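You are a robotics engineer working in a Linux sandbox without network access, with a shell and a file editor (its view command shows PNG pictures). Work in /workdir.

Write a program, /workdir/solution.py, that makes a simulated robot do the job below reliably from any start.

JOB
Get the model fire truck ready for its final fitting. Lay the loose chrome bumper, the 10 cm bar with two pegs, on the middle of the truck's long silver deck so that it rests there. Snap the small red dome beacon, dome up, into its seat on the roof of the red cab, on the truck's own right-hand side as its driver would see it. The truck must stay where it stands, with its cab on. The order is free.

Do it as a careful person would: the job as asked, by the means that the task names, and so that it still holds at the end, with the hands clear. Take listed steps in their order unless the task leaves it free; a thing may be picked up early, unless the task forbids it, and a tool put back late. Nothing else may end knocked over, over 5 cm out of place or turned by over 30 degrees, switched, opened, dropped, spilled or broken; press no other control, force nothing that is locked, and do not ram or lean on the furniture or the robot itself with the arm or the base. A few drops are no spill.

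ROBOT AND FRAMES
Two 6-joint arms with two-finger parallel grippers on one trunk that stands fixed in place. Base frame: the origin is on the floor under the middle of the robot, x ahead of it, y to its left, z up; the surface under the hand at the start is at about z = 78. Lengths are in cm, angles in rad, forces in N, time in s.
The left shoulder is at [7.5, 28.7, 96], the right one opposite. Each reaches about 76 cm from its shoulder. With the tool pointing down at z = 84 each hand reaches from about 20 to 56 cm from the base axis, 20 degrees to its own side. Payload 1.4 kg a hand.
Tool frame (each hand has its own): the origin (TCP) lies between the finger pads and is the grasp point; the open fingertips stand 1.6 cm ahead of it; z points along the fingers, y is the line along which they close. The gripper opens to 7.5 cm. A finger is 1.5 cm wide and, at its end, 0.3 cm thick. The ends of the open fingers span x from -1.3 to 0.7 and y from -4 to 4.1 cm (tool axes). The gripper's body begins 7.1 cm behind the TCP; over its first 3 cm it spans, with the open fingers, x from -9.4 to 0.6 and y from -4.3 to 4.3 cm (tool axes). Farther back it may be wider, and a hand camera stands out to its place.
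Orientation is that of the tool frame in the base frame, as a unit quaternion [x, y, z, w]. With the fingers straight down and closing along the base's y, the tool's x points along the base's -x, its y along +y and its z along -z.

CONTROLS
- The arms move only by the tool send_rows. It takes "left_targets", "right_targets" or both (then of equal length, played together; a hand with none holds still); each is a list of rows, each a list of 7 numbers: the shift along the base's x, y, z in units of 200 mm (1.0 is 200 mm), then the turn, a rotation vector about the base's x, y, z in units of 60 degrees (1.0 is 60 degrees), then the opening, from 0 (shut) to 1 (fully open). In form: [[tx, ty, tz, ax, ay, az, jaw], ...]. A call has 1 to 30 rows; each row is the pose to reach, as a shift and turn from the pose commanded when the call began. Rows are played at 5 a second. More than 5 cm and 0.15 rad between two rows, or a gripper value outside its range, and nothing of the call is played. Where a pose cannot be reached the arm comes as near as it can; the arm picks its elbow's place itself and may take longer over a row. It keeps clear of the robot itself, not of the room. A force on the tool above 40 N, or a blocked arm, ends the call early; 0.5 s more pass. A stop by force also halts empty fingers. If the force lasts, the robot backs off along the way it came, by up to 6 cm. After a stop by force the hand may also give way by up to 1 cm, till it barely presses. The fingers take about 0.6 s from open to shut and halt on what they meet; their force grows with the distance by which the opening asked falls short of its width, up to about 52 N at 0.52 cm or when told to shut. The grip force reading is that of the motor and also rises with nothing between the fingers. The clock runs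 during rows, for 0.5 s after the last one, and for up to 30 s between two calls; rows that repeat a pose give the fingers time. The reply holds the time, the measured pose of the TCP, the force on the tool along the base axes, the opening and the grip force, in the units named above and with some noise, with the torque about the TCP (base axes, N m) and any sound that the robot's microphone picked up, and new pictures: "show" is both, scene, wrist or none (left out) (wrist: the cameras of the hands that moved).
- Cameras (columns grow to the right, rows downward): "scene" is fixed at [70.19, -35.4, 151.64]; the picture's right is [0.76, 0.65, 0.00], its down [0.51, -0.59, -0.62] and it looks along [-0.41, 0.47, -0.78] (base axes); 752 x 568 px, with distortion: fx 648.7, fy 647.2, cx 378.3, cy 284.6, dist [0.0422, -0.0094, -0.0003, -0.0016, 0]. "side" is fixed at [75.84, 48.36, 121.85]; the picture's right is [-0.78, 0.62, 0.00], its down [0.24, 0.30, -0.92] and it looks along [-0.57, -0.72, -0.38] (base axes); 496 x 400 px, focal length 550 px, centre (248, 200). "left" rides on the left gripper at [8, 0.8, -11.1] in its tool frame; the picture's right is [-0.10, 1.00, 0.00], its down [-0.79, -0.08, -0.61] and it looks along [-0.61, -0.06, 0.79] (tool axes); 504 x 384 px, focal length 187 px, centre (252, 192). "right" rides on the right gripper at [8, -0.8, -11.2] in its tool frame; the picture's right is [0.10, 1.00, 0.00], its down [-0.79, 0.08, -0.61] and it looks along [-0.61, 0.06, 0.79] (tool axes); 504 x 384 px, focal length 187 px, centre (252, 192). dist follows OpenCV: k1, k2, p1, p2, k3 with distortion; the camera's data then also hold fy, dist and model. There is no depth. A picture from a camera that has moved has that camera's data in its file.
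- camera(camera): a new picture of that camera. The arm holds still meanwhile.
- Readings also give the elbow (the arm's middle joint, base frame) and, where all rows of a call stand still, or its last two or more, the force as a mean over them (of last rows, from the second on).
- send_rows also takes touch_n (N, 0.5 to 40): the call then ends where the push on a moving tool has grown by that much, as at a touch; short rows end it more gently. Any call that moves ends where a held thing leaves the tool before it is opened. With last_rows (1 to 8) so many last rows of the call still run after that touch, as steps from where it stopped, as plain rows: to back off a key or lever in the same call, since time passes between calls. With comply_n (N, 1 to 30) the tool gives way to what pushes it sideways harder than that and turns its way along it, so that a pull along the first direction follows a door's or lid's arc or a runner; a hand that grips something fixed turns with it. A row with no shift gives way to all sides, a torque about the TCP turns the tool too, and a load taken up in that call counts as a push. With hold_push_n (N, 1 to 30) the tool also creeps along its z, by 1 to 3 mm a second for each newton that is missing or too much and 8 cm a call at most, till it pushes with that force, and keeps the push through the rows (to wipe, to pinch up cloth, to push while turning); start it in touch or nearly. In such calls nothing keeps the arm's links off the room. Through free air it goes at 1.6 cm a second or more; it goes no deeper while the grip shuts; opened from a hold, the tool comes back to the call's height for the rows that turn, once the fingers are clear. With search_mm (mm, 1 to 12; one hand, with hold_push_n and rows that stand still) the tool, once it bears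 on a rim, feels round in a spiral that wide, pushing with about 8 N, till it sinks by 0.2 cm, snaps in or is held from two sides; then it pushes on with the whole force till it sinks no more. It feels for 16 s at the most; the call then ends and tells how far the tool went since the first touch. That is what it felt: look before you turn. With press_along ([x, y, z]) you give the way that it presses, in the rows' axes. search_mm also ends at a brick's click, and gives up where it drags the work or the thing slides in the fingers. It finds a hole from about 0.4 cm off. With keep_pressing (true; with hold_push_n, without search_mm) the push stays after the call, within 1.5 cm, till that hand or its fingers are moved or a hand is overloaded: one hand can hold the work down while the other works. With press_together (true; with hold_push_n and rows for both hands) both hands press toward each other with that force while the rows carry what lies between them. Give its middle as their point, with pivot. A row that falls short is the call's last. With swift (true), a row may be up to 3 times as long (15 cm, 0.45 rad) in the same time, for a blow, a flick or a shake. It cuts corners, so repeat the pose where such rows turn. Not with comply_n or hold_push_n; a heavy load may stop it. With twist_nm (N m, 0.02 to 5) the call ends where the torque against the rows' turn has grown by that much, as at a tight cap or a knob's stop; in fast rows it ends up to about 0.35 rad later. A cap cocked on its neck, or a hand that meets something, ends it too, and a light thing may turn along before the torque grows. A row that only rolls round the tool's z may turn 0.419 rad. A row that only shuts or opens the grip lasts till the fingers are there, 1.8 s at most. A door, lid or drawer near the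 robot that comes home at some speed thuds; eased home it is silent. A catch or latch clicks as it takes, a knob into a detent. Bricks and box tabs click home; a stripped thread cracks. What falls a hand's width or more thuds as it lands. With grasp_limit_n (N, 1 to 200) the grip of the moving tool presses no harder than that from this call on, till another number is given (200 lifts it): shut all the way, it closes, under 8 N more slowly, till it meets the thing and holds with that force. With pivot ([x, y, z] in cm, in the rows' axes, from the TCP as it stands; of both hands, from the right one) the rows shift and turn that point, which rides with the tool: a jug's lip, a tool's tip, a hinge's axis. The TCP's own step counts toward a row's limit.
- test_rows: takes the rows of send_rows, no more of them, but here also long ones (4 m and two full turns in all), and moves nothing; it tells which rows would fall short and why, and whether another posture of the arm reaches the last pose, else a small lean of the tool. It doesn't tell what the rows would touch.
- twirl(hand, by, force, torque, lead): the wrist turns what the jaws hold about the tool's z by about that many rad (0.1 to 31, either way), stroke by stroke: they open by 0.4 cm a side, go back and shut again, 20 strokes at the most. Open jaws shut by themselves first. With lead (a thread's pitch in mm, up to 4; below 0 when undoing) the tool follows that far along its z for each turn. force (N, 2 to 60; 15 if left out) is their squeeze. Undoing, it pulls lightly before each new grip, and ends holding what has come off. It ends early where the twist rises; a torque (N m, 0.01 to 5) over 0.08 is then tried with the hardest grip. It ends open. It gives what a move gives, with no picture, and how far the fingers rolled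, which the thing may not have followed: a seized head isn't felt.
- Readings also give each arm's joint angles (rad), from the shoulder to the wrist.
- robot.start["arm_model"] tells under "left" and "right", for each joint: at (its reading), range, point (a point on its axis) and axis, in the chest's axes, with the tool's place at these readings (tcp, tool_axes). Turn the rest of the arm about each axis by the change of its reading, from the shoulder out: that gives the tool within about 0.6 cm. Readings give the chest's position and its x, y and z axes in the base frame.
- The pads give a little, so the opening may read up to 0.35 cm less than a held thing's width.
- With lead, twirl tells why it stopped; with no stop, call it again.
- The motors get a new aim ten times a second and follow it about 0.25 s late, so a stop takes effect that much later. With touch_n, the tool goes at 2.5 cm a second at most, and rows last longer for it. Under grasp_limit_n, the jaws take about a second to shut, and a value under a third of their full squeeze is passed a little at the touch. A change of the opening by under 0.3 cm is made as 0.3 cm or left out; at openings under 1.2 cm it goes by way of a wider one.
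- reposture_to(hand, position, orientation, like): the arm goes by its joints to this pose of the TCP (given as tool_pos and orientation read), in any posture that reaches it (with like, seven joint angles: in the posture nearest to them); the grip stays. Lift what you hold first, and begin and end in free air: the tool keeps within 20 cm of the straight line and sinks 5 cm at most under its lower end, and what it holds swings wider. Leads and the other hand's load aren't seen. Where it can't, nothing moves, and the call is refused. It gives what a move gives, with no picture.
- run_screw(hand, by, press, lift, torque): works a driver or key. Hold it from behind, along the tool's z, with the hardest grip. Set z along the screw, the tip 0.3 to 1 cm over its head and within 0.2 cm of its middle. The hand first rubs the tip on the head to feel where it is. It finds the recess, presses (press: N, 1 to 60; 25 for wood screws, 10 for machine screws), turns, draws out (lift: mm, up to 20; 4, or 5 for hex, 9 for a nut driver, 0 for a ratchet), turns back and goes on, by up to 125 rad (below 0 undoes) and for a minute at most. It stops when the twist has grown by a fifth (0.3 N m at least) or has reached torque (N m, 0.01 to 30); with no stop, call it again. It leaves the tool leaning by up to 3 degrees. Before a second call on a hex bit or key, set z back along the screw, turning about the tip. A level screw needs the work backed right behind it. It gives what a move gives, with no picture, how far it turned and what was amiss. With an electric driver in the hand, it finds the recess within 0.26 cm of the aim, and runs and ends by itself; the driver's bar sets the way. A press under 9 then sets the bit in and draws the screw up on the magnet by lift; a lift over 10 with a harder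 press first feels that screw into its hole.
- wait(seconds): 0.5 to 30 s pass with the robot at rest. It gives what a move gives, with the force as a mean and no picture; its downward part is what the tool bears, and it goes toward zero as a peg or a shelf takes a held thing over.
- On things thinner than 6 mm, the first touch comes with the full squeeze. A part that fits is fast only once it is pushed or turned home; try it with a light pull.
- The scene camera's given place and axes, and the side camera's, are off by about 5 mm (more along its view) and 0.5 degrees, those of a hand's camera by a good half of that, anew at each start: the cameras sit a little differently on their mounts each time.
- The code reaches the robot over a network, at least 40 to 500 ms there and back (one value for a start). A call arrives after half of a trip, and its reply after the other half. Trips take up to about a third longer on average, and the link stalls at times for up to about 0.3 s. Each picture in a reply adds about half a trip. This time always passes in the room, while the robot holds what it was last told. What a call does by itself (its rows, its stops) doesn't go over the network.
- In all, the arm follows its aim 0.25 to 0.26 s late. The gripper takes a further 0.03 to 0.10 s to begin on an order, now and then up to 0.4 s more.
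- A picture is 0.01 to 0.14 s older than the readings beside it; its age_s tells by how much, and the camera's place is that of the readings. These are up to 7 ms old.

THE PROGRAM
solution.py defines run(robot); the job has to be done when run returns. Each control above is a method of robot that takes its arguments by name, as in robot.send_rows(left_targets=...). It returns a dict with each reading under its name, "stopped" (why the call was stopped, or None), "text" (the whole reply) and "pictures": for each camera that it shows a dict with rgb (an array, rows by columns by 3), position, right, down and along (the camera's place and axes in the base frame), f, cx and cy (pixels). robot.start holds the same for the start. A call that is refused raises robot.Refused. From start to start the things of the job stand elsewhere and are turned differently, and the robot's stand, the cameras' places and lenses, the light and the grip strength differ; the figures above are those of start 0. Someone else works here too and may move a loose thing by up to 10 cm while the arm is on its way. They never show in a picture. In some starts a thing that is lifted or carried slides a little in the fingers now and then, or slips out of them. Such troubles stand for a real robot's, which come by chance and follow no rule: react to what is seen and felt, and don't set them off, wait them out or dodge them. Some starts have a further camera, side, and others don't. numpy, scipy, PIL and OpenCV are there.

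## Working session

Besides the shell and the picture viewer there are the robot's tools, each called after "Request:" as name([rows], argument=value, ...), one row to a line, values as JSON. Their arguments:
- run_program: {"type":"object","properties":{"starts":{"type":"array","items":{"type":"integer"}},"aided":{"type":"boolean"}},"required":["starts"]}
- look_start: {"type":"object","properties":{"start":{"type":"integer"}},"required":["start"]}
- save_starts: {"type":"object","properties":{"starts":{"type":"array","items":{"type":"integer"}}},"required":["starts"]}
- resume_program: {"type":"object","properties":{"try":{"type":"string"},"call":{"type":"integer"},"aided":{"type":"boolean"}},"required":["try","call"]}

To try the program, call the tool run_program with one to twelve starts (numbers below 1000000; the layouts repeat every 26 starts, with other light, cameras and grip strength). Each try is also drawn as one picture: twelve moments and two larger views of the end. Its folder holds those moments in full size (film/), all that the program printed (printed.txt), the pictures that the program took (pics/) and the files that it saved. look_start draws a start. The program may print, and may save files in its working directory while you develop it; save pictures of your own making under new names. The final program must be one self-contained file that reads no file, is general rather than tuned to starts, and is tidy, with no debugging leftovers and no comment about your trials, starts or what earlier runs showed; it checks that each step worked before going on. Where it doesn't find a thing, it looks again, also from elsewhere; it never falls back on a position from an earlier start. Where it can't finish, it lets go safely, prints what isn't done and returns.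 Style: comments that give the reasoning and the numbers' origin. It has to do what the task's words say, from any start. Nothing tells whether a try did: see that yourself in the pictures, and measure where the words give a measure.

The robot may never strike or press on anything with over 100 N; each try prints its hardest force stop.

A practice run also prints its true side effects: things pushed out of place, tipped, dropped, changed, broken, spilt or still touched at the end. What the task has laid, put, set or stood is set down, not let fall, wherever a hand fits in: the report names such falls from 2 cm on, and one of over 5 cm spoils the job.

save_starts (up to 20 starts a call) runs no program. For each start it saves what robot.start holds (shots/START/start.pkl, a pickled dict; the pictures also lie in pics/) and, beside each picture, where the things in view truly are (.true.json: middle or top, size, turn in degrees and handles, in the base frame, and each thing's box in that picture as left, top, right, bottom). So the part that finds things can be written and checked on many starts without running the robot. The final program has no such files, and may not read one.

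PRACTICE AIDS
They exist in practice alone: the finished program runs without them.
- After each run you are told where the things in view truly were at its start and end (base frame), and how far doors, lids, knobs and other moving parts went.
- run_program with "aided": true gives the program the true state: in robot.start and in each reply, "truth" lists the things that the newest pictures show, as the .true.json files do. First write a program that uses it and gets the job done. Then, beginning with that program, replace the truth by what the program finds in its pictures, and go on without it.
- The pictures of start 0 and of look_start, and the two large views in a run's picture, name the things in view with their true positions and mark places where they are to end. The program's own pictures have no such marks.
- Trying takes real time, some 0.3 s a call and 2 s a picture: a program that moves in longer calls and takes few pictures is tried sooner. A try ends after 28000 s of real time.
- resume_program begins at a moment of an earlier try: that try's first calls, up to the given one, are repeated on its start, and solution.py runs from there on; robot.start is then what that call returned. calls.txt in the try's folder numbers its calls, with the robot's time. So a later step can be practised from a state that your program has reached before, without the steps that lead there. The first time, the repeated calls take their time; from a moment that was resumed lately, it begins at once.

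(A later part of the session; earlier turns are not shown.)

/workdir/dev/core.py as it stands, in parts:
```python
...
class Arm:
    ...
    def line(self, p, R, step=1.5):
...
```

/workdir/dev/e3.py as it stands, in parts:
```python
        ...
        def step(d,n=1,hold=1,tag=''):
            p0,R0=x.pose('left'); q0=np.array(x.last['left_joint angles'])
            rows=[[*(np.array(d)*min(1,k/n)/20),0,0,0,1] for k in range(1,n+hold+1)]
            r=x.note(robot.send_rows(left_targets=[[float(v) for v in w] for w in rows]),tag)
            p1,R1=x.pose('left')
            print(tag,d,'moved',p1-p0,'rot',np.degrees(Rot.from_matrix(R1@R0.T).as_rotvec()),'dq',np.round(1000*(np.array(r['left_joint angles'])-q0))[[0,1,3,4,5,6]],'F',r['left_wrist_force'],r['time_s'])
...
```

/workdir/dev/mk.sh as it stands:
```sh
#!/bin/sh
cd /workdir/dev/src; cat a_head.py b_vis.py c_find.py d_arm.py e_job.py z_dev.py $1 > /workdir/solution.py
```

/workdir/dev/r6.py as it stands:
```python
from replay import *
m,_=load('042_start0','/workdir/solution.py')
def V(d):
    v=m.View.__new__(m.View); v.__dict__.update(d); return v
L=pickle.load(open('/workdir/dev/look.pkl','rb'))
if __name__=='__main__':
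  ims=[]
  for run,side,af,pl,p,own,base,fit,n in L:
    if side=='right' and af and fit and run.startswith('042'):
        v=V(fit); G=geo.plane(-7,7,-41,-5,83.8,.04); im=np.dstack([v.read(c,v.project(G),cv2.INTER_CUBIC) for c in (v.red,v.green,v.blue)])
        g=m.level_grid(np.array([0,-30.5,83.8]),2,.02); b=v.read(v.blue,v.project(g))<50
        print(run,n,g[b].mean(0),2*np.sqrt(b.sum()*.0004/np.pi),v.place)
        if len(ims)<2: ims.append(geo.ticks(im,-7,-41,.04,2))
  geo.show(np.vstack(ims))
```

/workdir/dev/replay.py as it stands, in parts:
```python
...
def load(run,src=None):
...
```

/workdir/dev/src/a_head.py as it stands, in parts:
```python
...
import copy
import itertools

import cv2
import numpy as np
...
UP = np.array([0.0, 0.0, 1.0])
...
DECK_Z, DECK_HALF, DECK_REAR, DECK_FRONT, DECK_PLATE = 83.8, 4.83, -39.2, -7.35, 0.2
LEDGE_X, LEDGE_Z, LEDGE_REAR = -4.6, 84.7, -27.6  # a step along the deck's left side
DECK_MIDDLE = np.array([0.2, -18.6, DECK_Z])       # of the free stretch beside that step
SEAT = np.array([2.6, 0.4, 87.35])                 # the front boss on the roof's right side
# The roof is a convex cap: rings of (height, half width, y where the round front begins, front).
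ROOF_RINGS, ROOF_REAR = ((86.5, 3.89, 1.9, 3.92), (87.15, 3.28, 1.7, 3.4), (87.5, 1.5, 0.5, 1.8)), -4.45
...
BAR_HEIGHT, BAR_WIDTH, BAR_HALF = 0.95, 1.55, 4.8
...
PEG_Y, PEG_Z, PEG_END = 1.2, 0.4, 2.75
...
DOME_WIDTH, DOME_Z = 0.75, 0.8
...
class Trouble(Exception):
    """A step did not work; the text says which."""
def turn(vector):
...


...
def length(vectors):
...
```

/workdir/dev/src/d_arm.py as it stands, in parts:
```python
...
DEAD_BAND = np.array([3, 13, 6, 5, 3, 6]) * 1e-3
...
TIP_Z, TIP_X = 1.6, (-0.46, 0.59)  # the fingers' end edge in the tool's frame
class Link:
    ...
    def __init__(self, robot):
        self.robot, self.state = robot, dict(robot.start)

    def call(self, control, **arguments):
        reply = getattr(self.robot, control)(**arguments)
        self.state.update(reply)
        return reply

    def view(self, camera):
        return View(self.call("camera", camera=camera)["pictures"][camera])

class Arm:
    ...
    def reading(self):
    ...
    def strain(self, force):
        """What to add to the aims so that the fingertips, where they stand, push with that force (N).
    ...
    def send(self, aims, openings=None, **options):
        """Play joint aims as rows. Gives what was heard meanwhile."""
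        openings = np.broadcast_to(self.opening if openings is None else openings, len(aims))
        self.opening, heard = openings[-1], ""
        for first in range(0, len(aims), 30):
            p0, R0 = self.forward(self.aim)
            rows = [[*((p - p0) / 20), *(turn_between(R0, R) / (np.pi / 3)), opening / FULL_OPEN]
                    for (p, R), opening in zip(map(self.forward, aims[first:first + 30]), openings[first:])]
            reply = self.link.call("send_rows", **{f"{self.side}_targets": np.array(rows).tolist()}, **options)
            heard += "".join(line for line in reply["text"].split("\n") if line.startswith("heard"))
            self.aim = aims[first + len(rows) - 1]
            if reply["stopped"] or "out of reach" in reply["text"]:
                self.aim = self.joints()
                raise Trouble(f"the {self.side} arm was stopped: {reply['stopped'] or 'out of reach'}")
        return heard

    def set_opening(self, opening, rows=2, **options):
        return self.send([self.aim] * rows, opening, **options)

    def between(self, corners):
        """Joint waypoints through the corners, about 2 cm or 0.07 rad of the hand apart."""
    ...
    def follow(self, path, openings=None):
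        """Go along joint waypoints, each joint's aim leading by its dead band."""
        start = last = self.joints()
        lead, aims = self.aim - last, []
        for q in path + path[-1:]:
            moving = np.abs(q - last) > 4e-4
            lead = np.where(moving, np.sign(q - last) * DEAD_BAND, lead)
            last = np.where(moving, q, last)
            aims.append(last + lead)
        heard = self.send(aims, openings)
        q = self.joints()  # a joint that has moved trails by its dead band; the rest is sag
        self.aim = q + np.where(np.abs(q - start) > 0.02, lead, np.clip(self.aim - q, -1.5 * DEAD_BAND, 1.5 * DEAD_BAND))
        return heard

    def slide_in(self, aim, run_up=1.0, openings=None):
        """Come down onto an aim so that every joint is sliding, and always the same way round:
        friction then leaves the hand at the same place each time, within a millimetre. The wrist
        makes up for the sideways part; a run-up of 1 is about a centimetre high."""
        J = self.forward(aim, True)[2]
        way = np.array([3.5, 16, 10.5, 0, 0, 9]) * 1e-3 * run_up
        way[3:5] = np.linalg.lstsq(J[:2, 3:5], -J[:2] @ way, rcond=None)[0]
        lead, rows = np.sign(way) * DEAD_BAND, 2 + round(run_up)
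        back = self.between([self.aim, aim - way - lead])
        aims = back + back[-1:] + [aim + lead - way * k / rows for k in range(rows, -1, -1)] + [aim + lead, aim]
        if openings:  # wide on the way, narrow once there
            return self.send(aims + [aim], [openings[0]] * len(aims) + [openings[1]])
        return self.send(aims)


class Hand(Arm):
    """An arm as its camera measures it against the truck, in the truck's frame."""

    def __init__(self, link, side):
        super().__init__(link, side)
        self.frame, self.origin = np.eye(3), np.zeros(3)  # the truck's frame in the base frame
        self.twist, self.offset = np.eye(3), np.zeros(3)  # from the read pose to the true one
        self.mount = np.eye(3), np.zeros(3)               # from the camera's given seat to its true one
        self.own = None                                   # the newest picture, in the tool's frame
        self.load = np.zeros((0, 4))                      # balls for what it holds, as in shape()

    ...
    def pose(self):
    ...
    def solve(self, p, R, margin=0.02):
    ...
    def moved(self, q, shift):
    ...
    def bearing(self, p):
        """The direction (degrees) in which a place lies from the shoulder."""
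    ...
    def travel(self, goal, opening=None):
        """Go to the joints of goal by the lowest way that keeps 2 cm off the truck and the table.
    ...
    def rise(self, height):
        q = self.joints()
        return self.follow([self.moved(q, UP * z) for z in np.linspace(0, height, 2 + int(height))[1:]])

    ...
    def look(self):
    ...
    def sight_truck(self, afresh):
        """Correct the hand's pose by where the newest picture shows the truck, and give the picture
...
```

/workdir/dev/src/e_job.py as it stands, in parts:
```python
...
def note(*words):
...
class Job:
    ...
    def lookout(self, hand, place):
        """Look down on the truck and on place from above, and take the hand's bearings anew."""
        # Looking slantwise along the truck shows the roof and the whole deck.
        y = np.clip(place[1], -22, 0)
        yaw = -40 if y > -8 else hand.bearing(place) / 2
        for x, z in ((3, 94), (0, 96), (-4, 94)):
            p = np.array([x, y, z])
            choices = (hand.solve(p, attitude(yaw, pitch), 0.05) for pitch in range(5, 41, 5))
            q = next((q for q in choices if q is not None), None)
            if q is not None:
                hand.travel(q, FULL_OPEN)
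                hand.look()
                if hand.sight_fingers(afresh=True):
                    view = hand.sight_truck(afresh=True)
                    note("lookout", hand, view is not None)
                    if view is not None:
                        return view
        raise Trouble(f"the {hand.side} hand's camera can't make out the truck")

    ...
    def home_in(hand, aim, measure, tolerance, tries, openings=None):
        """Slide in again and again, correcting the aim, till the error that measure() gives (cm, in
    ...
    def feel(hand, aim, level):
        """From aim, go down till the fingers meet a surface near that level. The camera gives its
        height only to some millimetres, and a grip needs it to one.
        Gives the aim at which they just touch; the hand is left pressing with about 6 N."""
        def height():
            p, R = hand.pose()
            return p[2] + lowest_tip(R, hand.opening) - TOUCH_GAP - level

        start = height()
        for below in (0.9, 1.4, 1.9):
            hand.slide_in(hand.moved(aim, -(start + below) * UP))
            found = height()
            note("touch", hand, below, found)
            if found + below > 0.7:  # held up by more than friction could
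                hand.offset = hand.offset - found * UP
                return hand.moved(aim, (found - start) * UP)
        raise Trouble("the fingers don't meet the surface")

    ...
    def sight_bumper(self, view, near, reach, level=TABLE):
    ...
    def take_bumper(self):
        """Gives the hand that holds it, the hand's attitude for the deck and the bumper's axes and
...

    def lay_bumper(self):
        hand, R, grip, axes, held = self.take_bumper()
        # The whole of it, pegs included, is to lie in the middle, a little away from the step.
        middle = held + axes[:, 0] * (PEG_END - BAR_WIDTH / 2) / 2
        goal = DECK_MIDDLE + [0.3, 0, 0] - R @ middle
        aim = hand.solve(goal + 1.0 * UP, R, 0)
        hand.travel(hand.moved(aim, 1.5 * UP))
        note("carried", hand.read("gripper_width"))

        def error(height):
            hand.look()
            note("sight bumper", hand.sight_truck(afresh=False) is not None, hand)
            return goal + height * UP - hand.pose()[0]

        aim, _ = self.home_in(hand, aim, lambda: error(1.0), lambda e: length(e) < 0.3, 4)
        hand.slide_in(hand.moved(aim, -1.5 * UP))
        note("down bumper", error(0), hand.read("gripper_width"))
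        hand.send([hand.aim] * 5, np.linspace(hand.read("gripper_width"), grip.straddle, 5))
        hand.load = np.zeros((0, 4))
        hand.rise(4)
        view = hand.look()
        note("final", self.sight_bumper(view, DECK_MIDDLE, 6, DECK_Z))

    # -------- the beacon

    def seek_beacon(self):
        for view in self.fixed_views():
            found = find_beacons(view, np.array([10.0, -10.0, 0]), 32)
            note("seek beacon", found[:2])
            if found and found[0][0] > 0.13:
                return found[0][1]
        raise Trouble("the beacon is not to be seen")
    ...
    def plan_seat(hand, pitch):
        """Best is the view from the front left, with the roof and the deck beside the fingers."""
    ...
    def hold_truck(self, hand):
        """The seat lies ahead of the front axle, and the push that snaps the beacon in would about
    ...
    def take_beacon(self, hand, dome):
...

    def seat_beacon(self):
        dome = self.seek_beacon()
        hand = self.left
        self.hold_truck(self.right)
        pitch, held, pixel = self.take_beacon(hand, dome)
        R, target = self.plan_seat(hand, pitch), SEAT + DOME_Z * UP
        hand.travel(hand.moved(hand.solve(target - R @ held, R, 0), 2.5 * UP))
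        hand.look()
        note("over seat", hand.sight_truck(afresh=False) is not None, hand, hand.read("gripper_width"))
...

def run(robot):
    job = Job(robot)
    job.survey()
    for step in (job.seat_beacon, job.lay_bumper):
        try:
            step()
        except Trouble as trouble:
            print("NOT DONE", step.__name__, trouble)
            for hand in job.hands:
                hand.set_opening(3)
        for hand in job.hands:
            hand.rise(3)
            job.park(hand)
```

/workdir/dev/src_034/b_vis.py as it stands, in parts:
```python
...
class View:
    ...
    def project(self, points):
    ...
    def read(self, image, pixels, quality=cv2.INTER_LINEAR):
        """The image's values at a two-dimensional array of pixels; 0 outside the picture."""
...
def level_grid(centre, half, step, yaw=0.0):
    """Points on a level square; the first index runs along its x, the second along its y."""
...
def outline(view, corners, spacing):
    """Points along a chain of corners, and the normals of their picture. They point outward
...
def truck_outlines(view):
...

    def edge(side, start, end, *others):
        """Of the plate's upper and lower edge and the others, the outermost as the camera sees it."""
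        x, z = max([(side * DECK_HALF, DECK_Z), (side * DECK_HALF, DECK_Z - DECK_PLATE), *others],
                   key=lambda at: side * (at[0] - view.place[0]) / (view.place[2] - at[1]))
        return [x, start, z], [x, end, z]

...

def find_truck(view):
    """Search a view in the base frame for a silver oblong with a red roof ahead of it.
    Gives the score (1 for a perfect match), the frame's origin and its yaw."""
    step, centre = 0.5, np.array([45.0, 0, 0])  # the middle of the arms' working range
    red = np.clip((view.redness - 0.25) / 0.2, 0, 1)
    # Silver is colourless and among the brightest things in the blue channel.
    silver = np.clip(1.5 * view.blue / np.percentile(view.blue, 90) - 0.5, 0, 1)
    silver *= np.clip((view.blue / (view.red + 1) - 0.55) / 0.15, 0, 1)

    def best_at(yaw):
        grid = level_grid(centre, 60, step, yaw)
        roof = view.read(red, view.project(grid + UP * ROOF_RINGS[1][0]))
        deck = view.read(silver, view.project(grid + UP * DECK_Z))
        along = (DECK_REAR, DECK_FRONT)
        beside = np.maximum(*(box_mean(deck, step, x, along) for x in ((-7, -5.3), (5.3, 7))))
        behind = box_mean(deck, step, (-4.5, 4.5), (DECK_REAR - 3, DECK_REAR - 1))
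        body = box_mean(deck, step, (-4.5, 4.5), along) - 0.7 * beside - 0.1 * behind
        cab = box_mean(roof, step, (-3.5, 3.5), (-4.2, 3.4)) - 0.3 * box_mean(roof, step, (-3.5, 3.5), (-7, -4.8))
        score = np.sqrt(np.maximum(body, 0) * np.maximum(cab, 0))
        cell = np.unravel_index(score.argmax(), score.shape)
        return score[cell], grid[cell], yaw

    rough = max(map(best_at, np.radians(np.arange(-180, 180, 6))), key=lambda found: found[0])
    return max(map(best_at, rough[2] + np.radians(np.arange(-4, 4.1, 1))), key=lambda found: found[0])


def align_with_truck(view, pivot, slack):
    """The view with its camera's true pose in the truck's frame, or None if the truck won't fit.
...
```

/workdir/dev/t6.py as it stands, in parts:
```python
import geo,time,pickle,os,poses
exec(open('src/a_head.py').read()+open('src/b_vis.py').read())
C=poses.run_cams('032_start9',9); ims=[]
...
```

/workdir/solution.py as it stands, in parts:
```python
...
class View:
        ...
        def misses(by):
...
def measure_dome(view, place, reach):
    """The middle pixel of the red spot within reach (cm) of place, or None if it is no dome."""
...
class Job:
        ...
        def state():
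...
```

View /workdir/dev/m.png

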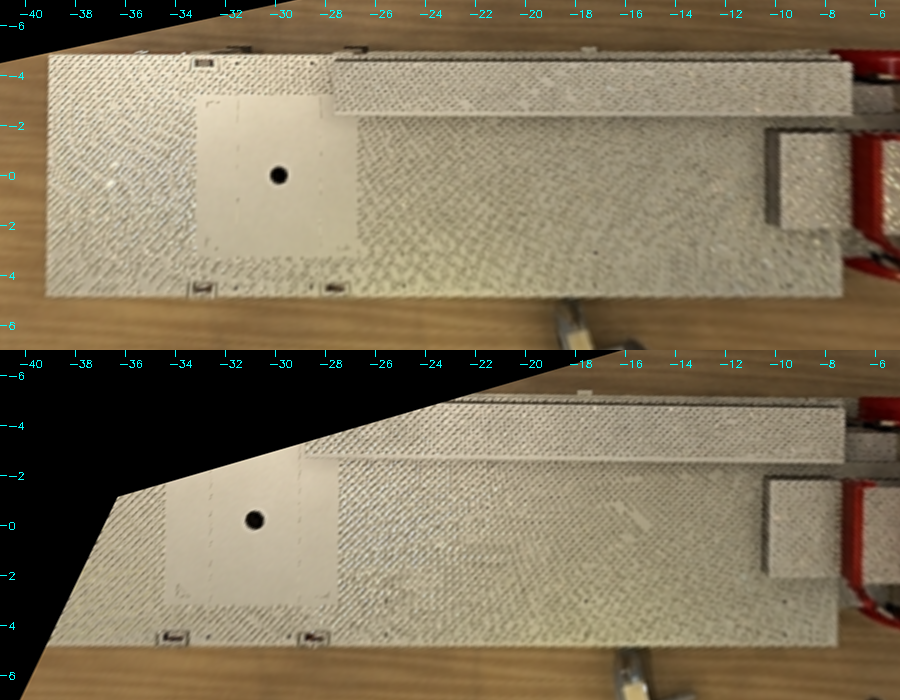

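```bash
cd /workdir/dev; python3 - <<'E'
s=open('src/b_vis.py').read()
a=s.index("    def edge(side, start, end, *others):"); b=s.index("def find_truck")
s=s[:a]+'''    def edge(side, start, end):
        """Of the plate's upper and lower edge, the outer one as the camera sees it."""
        z = DECK_Z - DECK_PLATE * (side * view.place[0] > DECK_HALF)
        return [side * DECK_HALF, start, z], [side * DECK_HALF, end, z]

    rim = outline(view, np.array([*edge(1, DECK_FRONT, DECK_REAR), *edge(-1, DECK_REAR, LEDGE_REAR)]), 0.6)
    ledge = outline(view, np.array([[LEDGE_X, LEDGE_REAR, LEDGE_Z], [LEDGE_X, DECK_FRONT, LEDGE_Z]]), 0.6)
    return [(view.red - view.green, *roof), (view.blue, *map(np.vstack, zip(rim, ledge)))]


'''+s[b:]
open('src/b_vis.py','w').write(s)
s=open('src/a_head.py').read().replace("-4.6, 84.7, -27.6","-4.57, 84.7, -27.6"); open('src/a_head.py','w').write(s)
E
./mk.sh; cat > r7.py <<'E'
from r6 import *
for run,side,af,pl,p,own,base,fit,n in L:
    slack=np.array([1.2, 1.2, 0.7, 0.06, 0.06, 0.06] if af else [0.4, 0.4, 0.3, 0.015, 0.015, 0.015])
    v=m.align_with_truck(V(pl),p,slack); o=V(own); res=[]
    for w in (V(fit) if fit else None,v):
        if w is None: res.append('None'); continue
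        ax=w.axes@o.axes.T; tcp=w.place-ax@o.place
        g=m.level_grid(np.array([0,-30.,83.8]),1.6,.02); bl=w.read(w.blue,w.project(g)); b=(bl<.3*np.median(bl))
        res.append('%s hole%s'%(tcp-base,g[b].mean(0)[:2] if 300<b.sum()<1500 else ''))
    print(run,side[0],n,int(af),*res)
E
python3 r7.py
```

```text
042_start0 r 6 1 [-0.45 -1.02  0.08] hole[  0.   -29.86] [-0.4  -1.    0.08] hole[  0.01 -29.85]
042_start0 l 11 1 [-0.52 -0.51 -0.01] hole [-0.49 -0.51 -0.01] hole
042_start0 r 88 1 [-0.31 -0.1   0.47] hole[ -0.21 -30.83] [-0.21  0.04 -0.06] hole[ -0.01 -29.8 ]
042_start0 r 104 0 None None
042_start0 r 106 0 None None
042_start0 r 108 0 None None
042_start1 r 6 1 [-0.03  0.21  1.  ] hole[ -0.2  -31.05] [0.29 0.85 0.15] hole[  0.04 -29.88]
042_start1 l 11 1 [ 0.32  0.99 -0.21] hole [ 0.33  0.99 -0.16] hole
042_start1 r 70 1 [-0.22  1.    1.08] hole[ -0.26 -30.94] [ 0.05  1.74 -0.01] hole
042_start7 r 7 1 [1.89 0.32 1.22] hole [2.46 1.   0.43] hole
042_start7 l 12 1 [2.47 0.42 0.05] hole [2.49 0.42 0.04] hole
042_start7 r 81 1 [2.84 1.43 0.87] hole [2.41 1.36 1.09] hole
042_start17 r 6 1 [-0.92 -0.75  0.84] hole[ -0.26 -31.16] [-0.05  0.15 -0.02] hole[  0.03 -29.87]
042_start17 l 11 1 [-0.16  0.63 -0.22] hole [-0.14  0.63 -0.18] hole
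042_start17 r 74 1 [-0.8  -0.97  0.93] hole[ -0.46 -31.49] [-0.1   0.14 -0.08] hole
034_start0 r 6 1 [-0.35 -1.2  -0.06] hole[  0.01 -29.85] [-0.31 -1.21 -0.06] hole[  0.   -29.86]
034_start0 r 22 0 None None
034_start0 r 24 0 None None
034_start0 l 31 1 [-0.66 -0.34  0.04] hole [-0.59 -0.34  0.07] hole
034_start1 r 6 1 [-0.06  0.46  0.83] hole[ -0.22 -31.01] [0.2  0.9  0.03] hole[ -0.31 -30.21]
034_start1 l 47 1 [ 0.26  0.84 -0.22] hole [ 0.3   0.84 -0.2 ] hole
034_start7 l 12 1 [2.46 0.47 0.03] hole [2.51 0.47 0.  ] hole
```

```bash
cd /workdir/dev; python3 - <<'E'
import pickle
L=pickle.load(open('/workdir/runs/042_start1/log.pkl','rb'))
r=L[57][1]; print(list(r)); print(r['text'][-400:]); print(repr(r.get('heard')), repr(L[58][1].get('heard')))
E
grep -h "heard" /workdir/runs/*/printed.txt | sed 's/.*heard/heard/' | sort | uniq -c | sort -rn | head; grep -h "stopped" /workdir/runs/*/printed.txt | sed 's/.*stopped/stopped/' | cut -c1-110| sort | uniq -c | sort -rn | head
```

```text
['stopped', 'text', 'time_s', 'left_tool_pos', 'left_orientation', 'left_wrist_force', 'left_moment', 'left_gripper_width', 'left_grasp_force', 'left_joint angles', 'left_elbow', 'right_tool_pos', 'right_orientation', 'right_wrist_force', 'right_moment', 'right_gripper_width', 'right_grasp_force', 'right_joint angles', 'right_elbow', 'chest position', 'chest axes', 'truth', 'pictures', "left joints allow a turn about the tool's z of", "right joints allow a turn about the tool's z of", 'taken', 'left_mean force', 'right_mean force', 'heard']
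wrist_force: [0.2, -0.8, 6.4]
right_moment: [0.0, 0.01, -0.03]
right_gripper_width: 1.48
right_grasp_force: 0.3
right_joint angles: [0.284, 0.782, 0.0, 1.229, 1.075, 1.536, 0.061]
right_elbow: [25.81, -24.21, 114.69]
left joints allow a turn about the tool's z of: [1.92, -2.094]
chest position: [-0.02, -0.01, 95.99]
chest axes: [[1.0, 0.0, 0.0003], [0.0, 1.0, 0.0], [-0.0003, 0.0, 1.0]]
heard: snap
'snap' 'snap'
     11 heard: snap
      6 heard: pop
      5 heard: thud
      2 heard: snap']
      1 heard: thud']
      1 heard,hand.read('gripper_width'))
      2 stopped', 'text', 'time_s', 'left_tool_pos', 'left_orientation', 'left_wrist_force', 'left_moment', 'left_grip
      2 stopped in row 10 (left hand): it sank and bears again, or is held from two sides; the commanded pose is now t
      1 stopped: out of reach
      1 stopped'] or 'out of reach'}")
      1 stopped in row 3 (left hand): it sank and bears again, or is held from two sides; the commanded pose is now th
```

```bash
cd /workdir/dev; cp -r src src_042; python3 - <<'E'
s=open('src/a_head.py').read()
s=s.replace("import itertools\n","import itertools\nimport re\n")
s=s.replace("SEAT = np.array([2.6, 0.4, 87.35])                 # the front boss on the roof's right side\n",
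"SEAT = np.array([2.42, 0.48, 87.3])                # the front boss on the roof's right side\nSEAT_SLOPE = np.array([0.24, 0.0, 1.0])            # the normal of the roof there\n")
open('src/a_head.py','w').write(s)

s=open('src/d_arm.py').read()
s=s.replace('''        self.robot, self.state = robot, dict(robot.start)
''','''        self.robot, self.state = robot, dict(robot.start)
        self.snapped = False  # whether a snap was heard, and no pop since
''').replace('''        self.state.update(reply)
''','''        self.state.update(reply)
        for sound in re.findall("snap|pop", str(reply.get("heard"))):
            self.snapped = sound == "snap"
''')
s=s.replace('''"""Play joint aims as rows. Gives what was heard meanwhile."""''','''"""Play joint aims as rows."""''')
s=s.replace('self.opening, heard = openings[-1], ""','self.opening = openings[-1]')
s=s.replace('''            heard += "".join(line for line in reply["text"].split("\\n") if line.startswith("heard"))\n''','')
s=s.replace('''or 'out of reach'}")
        return heard
''','''or 'out of reach'}")
''')
s=s.replace("        return self.send([self.aim] * rows, opening, **options)","        self.send([self.aim] * rows, opening, **options)")
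s=s.replace("heard = self.send(aims, openings)","self.send(aims, openings)").replace("1.5 * DEAD_BAND))\n        return heard\n","1.5 * DEAD_BAND))\n")
s=s.replace('''            return self.send(aims + [aim], [openings[0]] * len(aims) + [openings[1]])
        return self.send(aims)
''','''            self.send(aims + [aim], [openings[0]] * len(aims) + [openings[1]])
        else:
            self.send(aims)

    def press(self, aim, force):
        """Bear straight down with that force (N), aim being where the hand just touches."""
        goal = aim + self.strain(-force * UP)
        self.send(self.between([self.aim, goal]) + [goal])

    def rocked(self, q, lean):
        """Joints that turn the hand about its fingertips by a small rotation vector."""
        _, R, J = self.forward(q, True)
        return q + np.linalg.solve(J, np.r_[np.cross(TIP_Z * R[:, 2], lean), 20 * lean])
''')
s=s.replace("        return self.follow([self.moved(q","        self.follow([self.moved(q")
open('src/d_arm.py','w').write(s)

s=open('src/e_job.py').read()
s=s.replace('''        # Looking slantwise along the truck shows the roof and the whole deck.
        y = np.clip(place[1], -22, 0)
        yaw = -40 if y > -8 else hand.bearing(place) / 2
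''','''        # From over the cab slantwise back, or from over the deck's middle: both ends are in view.
        y, yaw = (0, -40) if place[1] > -8 else (-22, 0)
''')
s=s.replace('''        return hand.moved(aim, (found - start) * UP)''','''        return hand.moved(aim, (found - start) * UP)''')
a=s.index("    def lay_bumper(self):"); b=s.index("    # -------- the beacon")
s=s[:a]+'''    def lay_bumper(self):
        hand, R, grip, axes, held = self.take_bumper()
        # The whole of it, pegs included, is to lie in the middle, a little away from the step.
        middle = held + axes[:, 0] * (PEG_END - BAR_WIDTH / 2) / 2
        goal = DECK_MIDDLE + [0.3, 0, 0] - R @ middle
        aim = hand.solve(goal + 1.2 * UP, R, 0)
        hand.travel(hand.moved(aim, 1.5 * UP))
        note("carried", hand.read("gripper_width"))
        aim, _ = self.home_in(hand, aim, lambda: goal + 1.2 * UP - hand.pose()[0], lambda e: length(e) < 0.3, 4)
        # The fingertips stood on the table with it, so they meet the deck together.
        hand.press(self.feel(hand, aim, DECK_Z), 0)
        hand.look()
        note("down bumper", hand.read("gripper_width"))
        hand.send([hand.aim] * 5, np.linspace(hand.read("gripper_width"), grip.straddle, 5))
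        hand.load = np.zeros((0, 4))
        hand.rise(4)
        view = hand.look()
        note("final", self.sight_bumper(view, DECK_MIDDLE, 6, DECK_Z))

'''+s[b:]
a=s.index("    def seat_beacon(self):"); b=s.index("def run(robot)")
s=s[:a]+'''    def find_hole(self, hand, aim, dome_error):
        """Tap round the seat, starting from aim, and yield the aim whenever the peg sinks in.

        The hole leaves about 0.5 mm of play and has no lead-in, and sliding the peg only drags the
        loose cab along. Each tap lands a millimetre off by chance; the camera tells where, and the
        next one goes where the hole is likeliest after all those misses."""
        grid = level_grid(np.zeros(3), 0.5, 0.02)
        odds = np.exp(-0.5 * (length(grid) / 0.06) ** 2) + 0.03 * np.exp(-0.5 * (length(grid) / 0.15) ** 2)
        levels, wanted = [0.0], np.zeros(3)
        for count in range(80):
            hand.slide_in(aim, 1.5)
            hand.press(aim, 4)
            at = -dome_error()
            level = at @ SEAT_SLOPE
            note("tap", count, at, level, hand, hand.read("gripper_width"))
            if self.link.snapped or level < np.median(levels) - 0.12:  # the peg is 0.2 cm long
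                yield aim
            levels.append(level)
            hand.press(aim, 0)
            odds *= 1 - 0.7 * np.exp(-0.5 * (length((grid - at)[..., :2]) / 0.04) ** 2)
            likeliest = grid.reshape(-1, 3)[cv2.GaussianBlur(odds, (0, 0), 2.5).argmax()]
            miss = (wanted - at) * [1, 1, 0]
            aim = hand.moved(aim, likeliest - wanted + miss * (0.7 if length(miss) > 0.25 else 0.4))
            wanted = likeliest

    def snap_in(self, hand, aim):
        """With the peg in the hole, push, and rock in a widening circle: the beacon only takes within
        some 4 degrees of upright, and it may sit more crooked than that in the fingers."""
        forward = hand.reading()[1][:, 1]
        leans = [(0, 0), *((5, k * 60) for k in (0, 3, 2, 5, 4, 1)), *((9, k * 30) for k in (0, 1, -1, 6, 5, 7, 9, 3))]
        for size, direction in leans:
            leaning = hand.rocked(aim, np.radians(size) * turn(UP * np.radians(direction)) @ forward)
            if not self.link.snapped:
                hand.press(leaning, 9)
                hand.look()
                note("rock", size, direction, hand, self.link.snapped)
            if self.link.snapped:
                # A strained grip can lever it out again unless the push lasts till the fingers are off.
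                hand.set_opening(2.0)
                hand.look()
                note("opened", hand, self.link.snapped)
                if self.link.snapped:
                    hand.press(leaning, 0)
                    return True
                hand.set_opening(0)
        return False

    def seat_beacon(self):
        dome = self.seek_beacon()
        hand = self.left
        self.hold_truck(self.right)
        pitch, held, pixel = self.take_beacon(hand, dome)
        R, target = self.plan_seat(hand, pitch), SEAT + DOME_Z * UP
        hand.travel(hand.moved(hand.solve(target - R @ held, R, 0), 2.5 * UP))
        hand.look()
        note("over seat", hand.sight_truck(afresh=False) is not None, hand, hand.read("gripper_width"), measure_dome(hand.own, held, 0.6), pixel)

        def error(height=0.0):
            hand.look()
            if hand.sight_truck(afresh=False) is None:
                raise Trouble("the roof can't be made out")
            p, now = hand.pose()
            return target + height * UP - (p + now @ held)

        aim, _ = self.home_in(hand, hand.solve(target + 0.6 * UP - R @ held, R, 0), lambda: error(0.6),
                              lambda e: length(e[:2]) < 0.15 and abs(e[2]) < 0.15, 8)
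        if not any(self.snap_in(hand, aim) for aim in self.find_hole(hand, hand.moved(aim, -0.85 * UP), error)):
            raise Trouble("the beacon doesn't snap in")
        hand.rise(3)
        hand.look()
        note("released", hand, self.link.snapped)


'''+s[b:]
open('src/e_job.py','w').write(s)
E
./mk.sh; python3 -c "import ast;ast.parse(open('/workdir/solution.py').read())"
cat > rep.sh <<'E'
#!/bin/sh
# rep.sh RUNNO [pattern]: compact notes
for d in /workdir/runs/$1_*; do echo "== $(basename $d)"; grep -E "${2:-tap|rock|opened|released|touch|closed|final|plan|NOT}" $d/notes.txt | sed 's/<[lr] dp[^R]*dR\[[^]]*\]//; s/  */ /g; s/\[ /[/g; s/ \]/]/g' | cut -c1-150; done
E
chmod +x rep.sh
```

```text
(no output)
```

Request:
run_program(starts=[0,1,7,17], aided=true)

```text
start 0: the program ran to its end; ended at 145 s after 90 calls; force stops 0; side effects: none; picture: runs/052_start0/film.png
truly, at the start (base frame, cm): chrome bumper middle [51.4, -10.1, 79.4], turned 105.0 degrees; truck deck top [40.2, -13.8, 83.8], turned -90.0 degrees; truck cab middle [40.0, 4.8, 83.8], turned -90.0 degrees; front left wheel middle [35.8, 2.5, 80.1], turned to -0.0 degrees (shut 0.0, open 360.0); boom rest middle [40.0, -2.7, 85.1], turned -90.0 degrees; model fire truck middle [39.9, -12.9, 82.1], turned -90.0 degrees; rear left wheel middle [36.5, -25.4, 80.1], turned to -0.0 degrees (shut 0.0, open 360.0); front right wheel middle [44.2, 2.5, 80.1], turned to -0.0 degrees (shut 0.0, open 360.0); rear right wheel middle [43.4, -25.4, 80.1], turned to -0.0 degrees (shut 0.0, open 360.0); roof beacon middle [52.0, 2.0, 78.6], turned -90.0 degrees
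truly, at the end (base frame, cm): chrome bumper middle [40.4, -14.0, 85.0], turned 179.0 degrees; truck deck top [40.2, -14.0, 83.8], turned -90.0 degrees; truck cab middle [39.8, 4.4, 83.8], turned -89.0 degrees; rear left wheel middle [36.5, -25.6, 80.1], turned to 5.7 degrees (shut 0.0, open 360.0); rear right wheel middle [43.4, -25.6, 80.1], turned to 5.6 degrees (shut 0.0, open 360.0); model fire truck middle [39.9, -13.1, 82.1], turned -90.0 degrees; boom rest middle [40.0, -2.9, 85.1], turned -90.0 degrees; roof beacon middle [42.4, 4.8, 87.7], turned -72.0 degrees; clothes peg leg middle [57.1, 54.0, 79.0], turned to -0.0 degrees (shut 0.0, open 14.0); clothes peg middle [57.0, 53.5, 78.4], turned -95.0 degrees
truly, parts that move: front left wheel turns from 0 (shut) to 360 (open) degrees: -0 at the start, -0 to 5.8 on the way, 5.8 at the end; rear left wheel turns from 0 (shut) to 360 (open) degrees: -0 at the start, -0 to 5.7 on the way, 5.7 at the end; front right wheel turns from 0 (shut) to 360 (open) degrees: -0 at the start, -0 to 5.8 on the way, 5.6 at the end; rear right wheel turns from 0 (shut) to 360 (open) degrees: -0 at the start, -0 to 5.8 on the way, 5.6 at the end; clothes peg leg turns from 0 (shut) to 14 (open) degrees: -0 at the start, -0 to -0 on the way, -0 at the end
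   #51 heard: snap

start 1: the program ran to its end; ended at 661 s after 417 calls; force stops 0; side effects: none; picture: runs/052_start1/film.png
truly, at the start (base frame, cm): chrome bumper middle [56.3, -9.4, 79.2], turned 9.0 degrees; truck deck top [45.2, -8.8, 83.8], turned -90.0 degrees; truck cab middle [45.0, 9.8, 83.8], turned -90.0 degrees; front left wheel middle [40.8, 7.5, 80.1], turned to -0.0 degrees (shut 0.0, open 360.0); rear left wheel middle [41.5, -20.4, 80.1], turned to -0.0 degrees (shut 0.0, open 360.0); boom rest middle [45.0, 2.3, 85.1], turned -90.0 degrees; model fire truck middle [44.9, -7.9, 82.1], turned -90.0 degrees; front right wheel middle [49.2, 7.5, 80.1], turned to -0.0 degrees (shut 0.0, open 360.0); rear right wheel middle [48.4, -20.4, 80.1], turned to -0.0 degrees (shut 0.0, open 360.0); roof beacon middle [57.0, 7.0, 78.6], turned -90.0 degrees
truly, at the end (base frame, cm): chrome bumper middle [55.3, -17.7, 79.2], turned 8.0 degrees; truck deck top [45.2, -9.7, 83.8], turned -90.0 degrees; truck cab middle [44.7, 8.9, 83.8], turned -88.0 degrees; rear left wheel middle [41.6, -21.3, 80.1], turned to 20.7 degrees (shut 0.0, open 360.0); rear right wheel middle [48.5, -21.3, 80.2], turned to 22.9 degrees (shut 0.0, open 360.0); roof beacon middle [47.3, 9.4, 87.8], turned -50.0 degrees; front left wheel middle [40.7, 6.6, 80.1], turned to 18.6 degrees (shut 0.0, open 360.0)
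truly, parts that move: front left wheel turns from 0 (shut) to 360 (open) degrees: -0 at the start, -0 to 18.6 on the way, 18.6 at the end; rear left wheel turns from 0 (shut) to 360 (open) degrees: -0 at the start, -0 to 20.7 on the way, 20.7 at the end; front right wheel turns from 0 (shut) to 360 (open) degrees: -0 at the start, -0 to 24 on the way, 23.8 at the end; rear right wheel turns from 0 (shut) to 360 (open) degrees: -0 at the start, -0 to 23.1 on the way, 22.9 at the end; boom turns from 0 (shut) to 45 (open) degrees: 0 at the start, 0 to 0 on the way, 0 at the end
NOT DONE seat_beacon the beacon doesn't snap in
NOT DONE lay_bumper the bumper is not where it was

start 7: the program ran to its end; ended at 125 s after 78 calls; force stops 0; side effects: none; picture: runs/052_start7/film.png
truly, at the start (base frame, cm): chrome bumper middle [56.9, 0.3, 79.4], turned -93.0 degrees; truck deck top [45.2, -3.8, 83.8], turned -90.0 degrees; truck cab middle [45.0, 14.8, 83.8], turned -90.0 degrees; front left wheel middle [40.8, 12.5, 80.1], turned to -0.0 degrees (shut 0.0, open 360.0); boom rest middle [45.0, 7.4, 85.1], turned -90.0 degrees; front right wheel middle [49.2, 12.5, 80.1], turned to -0.0 degrees (shut 0.0, open 360.0); model fire truck middle [44.9, -2.9, 82.1], turned -90.0 degrees; rear left wheel middle [41.5, -15.4, 80.1], turned to -0.0 degrees (shut 0.0, open 360.0); roof beacon middle [57.0, 12.0, 78.6], turned -90.0 degrees; rear right wheel middle [48.4, -15.4, 80.1], turned to -0.0 degrees (shut 0.0, open 360.0); wax tin middle [65.5, -43.0, 78.7], turned -90.0 degrees
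truly, at the end (base frame, cm): chrome bumper middle [56.6, -1.7, 79.4], turned -93.0 degrees; truck deck top [45.2, -3.6, 83.8], turned -90.0 degrees; truck cab middle [44.8, 14.8, 83.8], turned -89.0 degrees; rear left wheel middle [41.6, -15.2, 80.1], turned to -5.6 degrees (shut 0.0, open 360.0); roof beacon middle [47.4, 15.3, 87.7], turned -70.0 degrees; front left wheel middle [40.8, 12.7, 80.1], turned to -5.5 degrees (shut 0.0, open 360.0); rear right wheel middle [48.5, -15.2, 80.1], turned to -5.6 degrees (shut 0.0, open 360.0); boom rest middle [45.0, 7.6, 85.1], turned -90.0 degrees; front right wheel middle [49.2, 12.7, 80.1], turned to -5.6 degrees (shut 0.0, open 360.0)
truly, parts that move: front left wheel turns from 0 (shut) to 360 (open) degrees: -0 at the start, -5.6 to -0 on the way, -5.5 at the end; front right wheel turns from 0 (shut) to 360 (open) degrees: -0 at the start, -5.6 to -0 on the way, -5.6 at the end; rear left wheel turns from 0 (shut) to 360 (open) degrees: -0 at the start, -5.6 to -0 on the way, -5.6 at the end; rear right wheel turns from 0 (shut) to 360 (open) degrees: -0 at the start, -5.6 to -0 on the way, -5.6 at the end
   #44 heard: snap
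NOT DONE lay_bumper the bumper is not in the fingers

start 17: the program ran to its end; ended at 161 s after 89 calls; force stops 1, the hardest at 40 N; side effects: none; picture: runs/052_start17/film.png
truly, at the start (base frame, cm): chrome bumper middle [62.8, -12.3, 79.2], turned 173.0 degrees; truck deck top [50.2, -3.8, 83.8], turned -90.0 degrees; truck cab middle [50.0, 14.8, 83.8], turned -90.0 degrees; front left wheel middle [45.8, 12.5, 80.1], turned to -0.0 degrees (shut 0.0, open 360.0); boom rest middle [50.0, 7.3, 85.1], turned -90.0 degrees; model fire truck middle [49.9, -2.9, 82.1], turned -90.0 degrees; front right wheel middle [54.2, 12.5, 80.1], turned to -0.0 degrees (shut 0.0, open 360.0); roof beacon middle [62.0, 12.0, 78.6], turned -90.0 degrees; rear left wheel middle [46.5, -15.4, 80.1], turned to -0.0 degrees (shut 0.0, open 360.0); rear right wheel middle [53.4, -15.4, 80.1], turned to -0.0 degrees (shut 0.0, open 360.0)
truly, at the end (base frame, cm): chrome bumper middle [62.8, -12.3, 79.2], turned 173.0 degrees; truck deck top [50.2, -3.6, 83.8], turned -90.0 degrees; truck cab middle [49.9, 14.8, 83.8], turned -89.0 degrees; rear left wheel middle [46.6, -15.2, 80.1], turned to -5.6 degrees (shut 0.0, open 360.0); roof beacon middle [52.5, 15.2, 87.7], turned -65.0 degrees; front left wheel middle [45.8, 12.7, 80.1], turned to -5.6 degrees (shut 0.0, open 360.0); rear right wheel middle [53.5, -15.2, 80.1], turned to -5.6 degrees (shut 0.0, open 360.0); boom rest middle [50.0, 7.6, 85.1], turned -90.0 degrees
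truly, parts that move: front left wheel turns from 0 (shut) to 360 (open) degrees: -0 at the start, -5.6 to -0 on the way, -5.6 at the end; front right wheel turns from 0 (shut) to 360 (open) degrees: -0 at the start, -5.7 to -0 on the way, -5.6 at the end; rear left wheel turns from 0 (shut) to 360 (open) degrees: -0 at the start, -5.6 to -0 on the way, -5.6 at the end; rear right wheel turns from 0 (shut) to 360 (open) degrees: -0 at the start, -5.7 to -0 on the way, -5.6 at the end
   #65 heard: snap
   #84 stops so far: 1, the hardest at 40 N
   #84 stopped in row 5 (right hand): the force on the tool passed its limit at 40 N (the readings are from after the stop); the commanded pose is now the me
NOT DONE lay_bumper the right arm was stopped: stopped in row 5 (right hand): the force on the tool passed its limit at 40 N (the readings are from after the stop); the commanded pose is now the measured one
   #85 stops so far: 1, the hardest at 40 N
   #86 stops so far: 1, the hardest at 40 N
   #87 stops so far: 1, the hardest at 40 N
   #88 stops so far: 1, the hardest at 40 N
   #89 stops so far: 1, the hardest at 40 N
```

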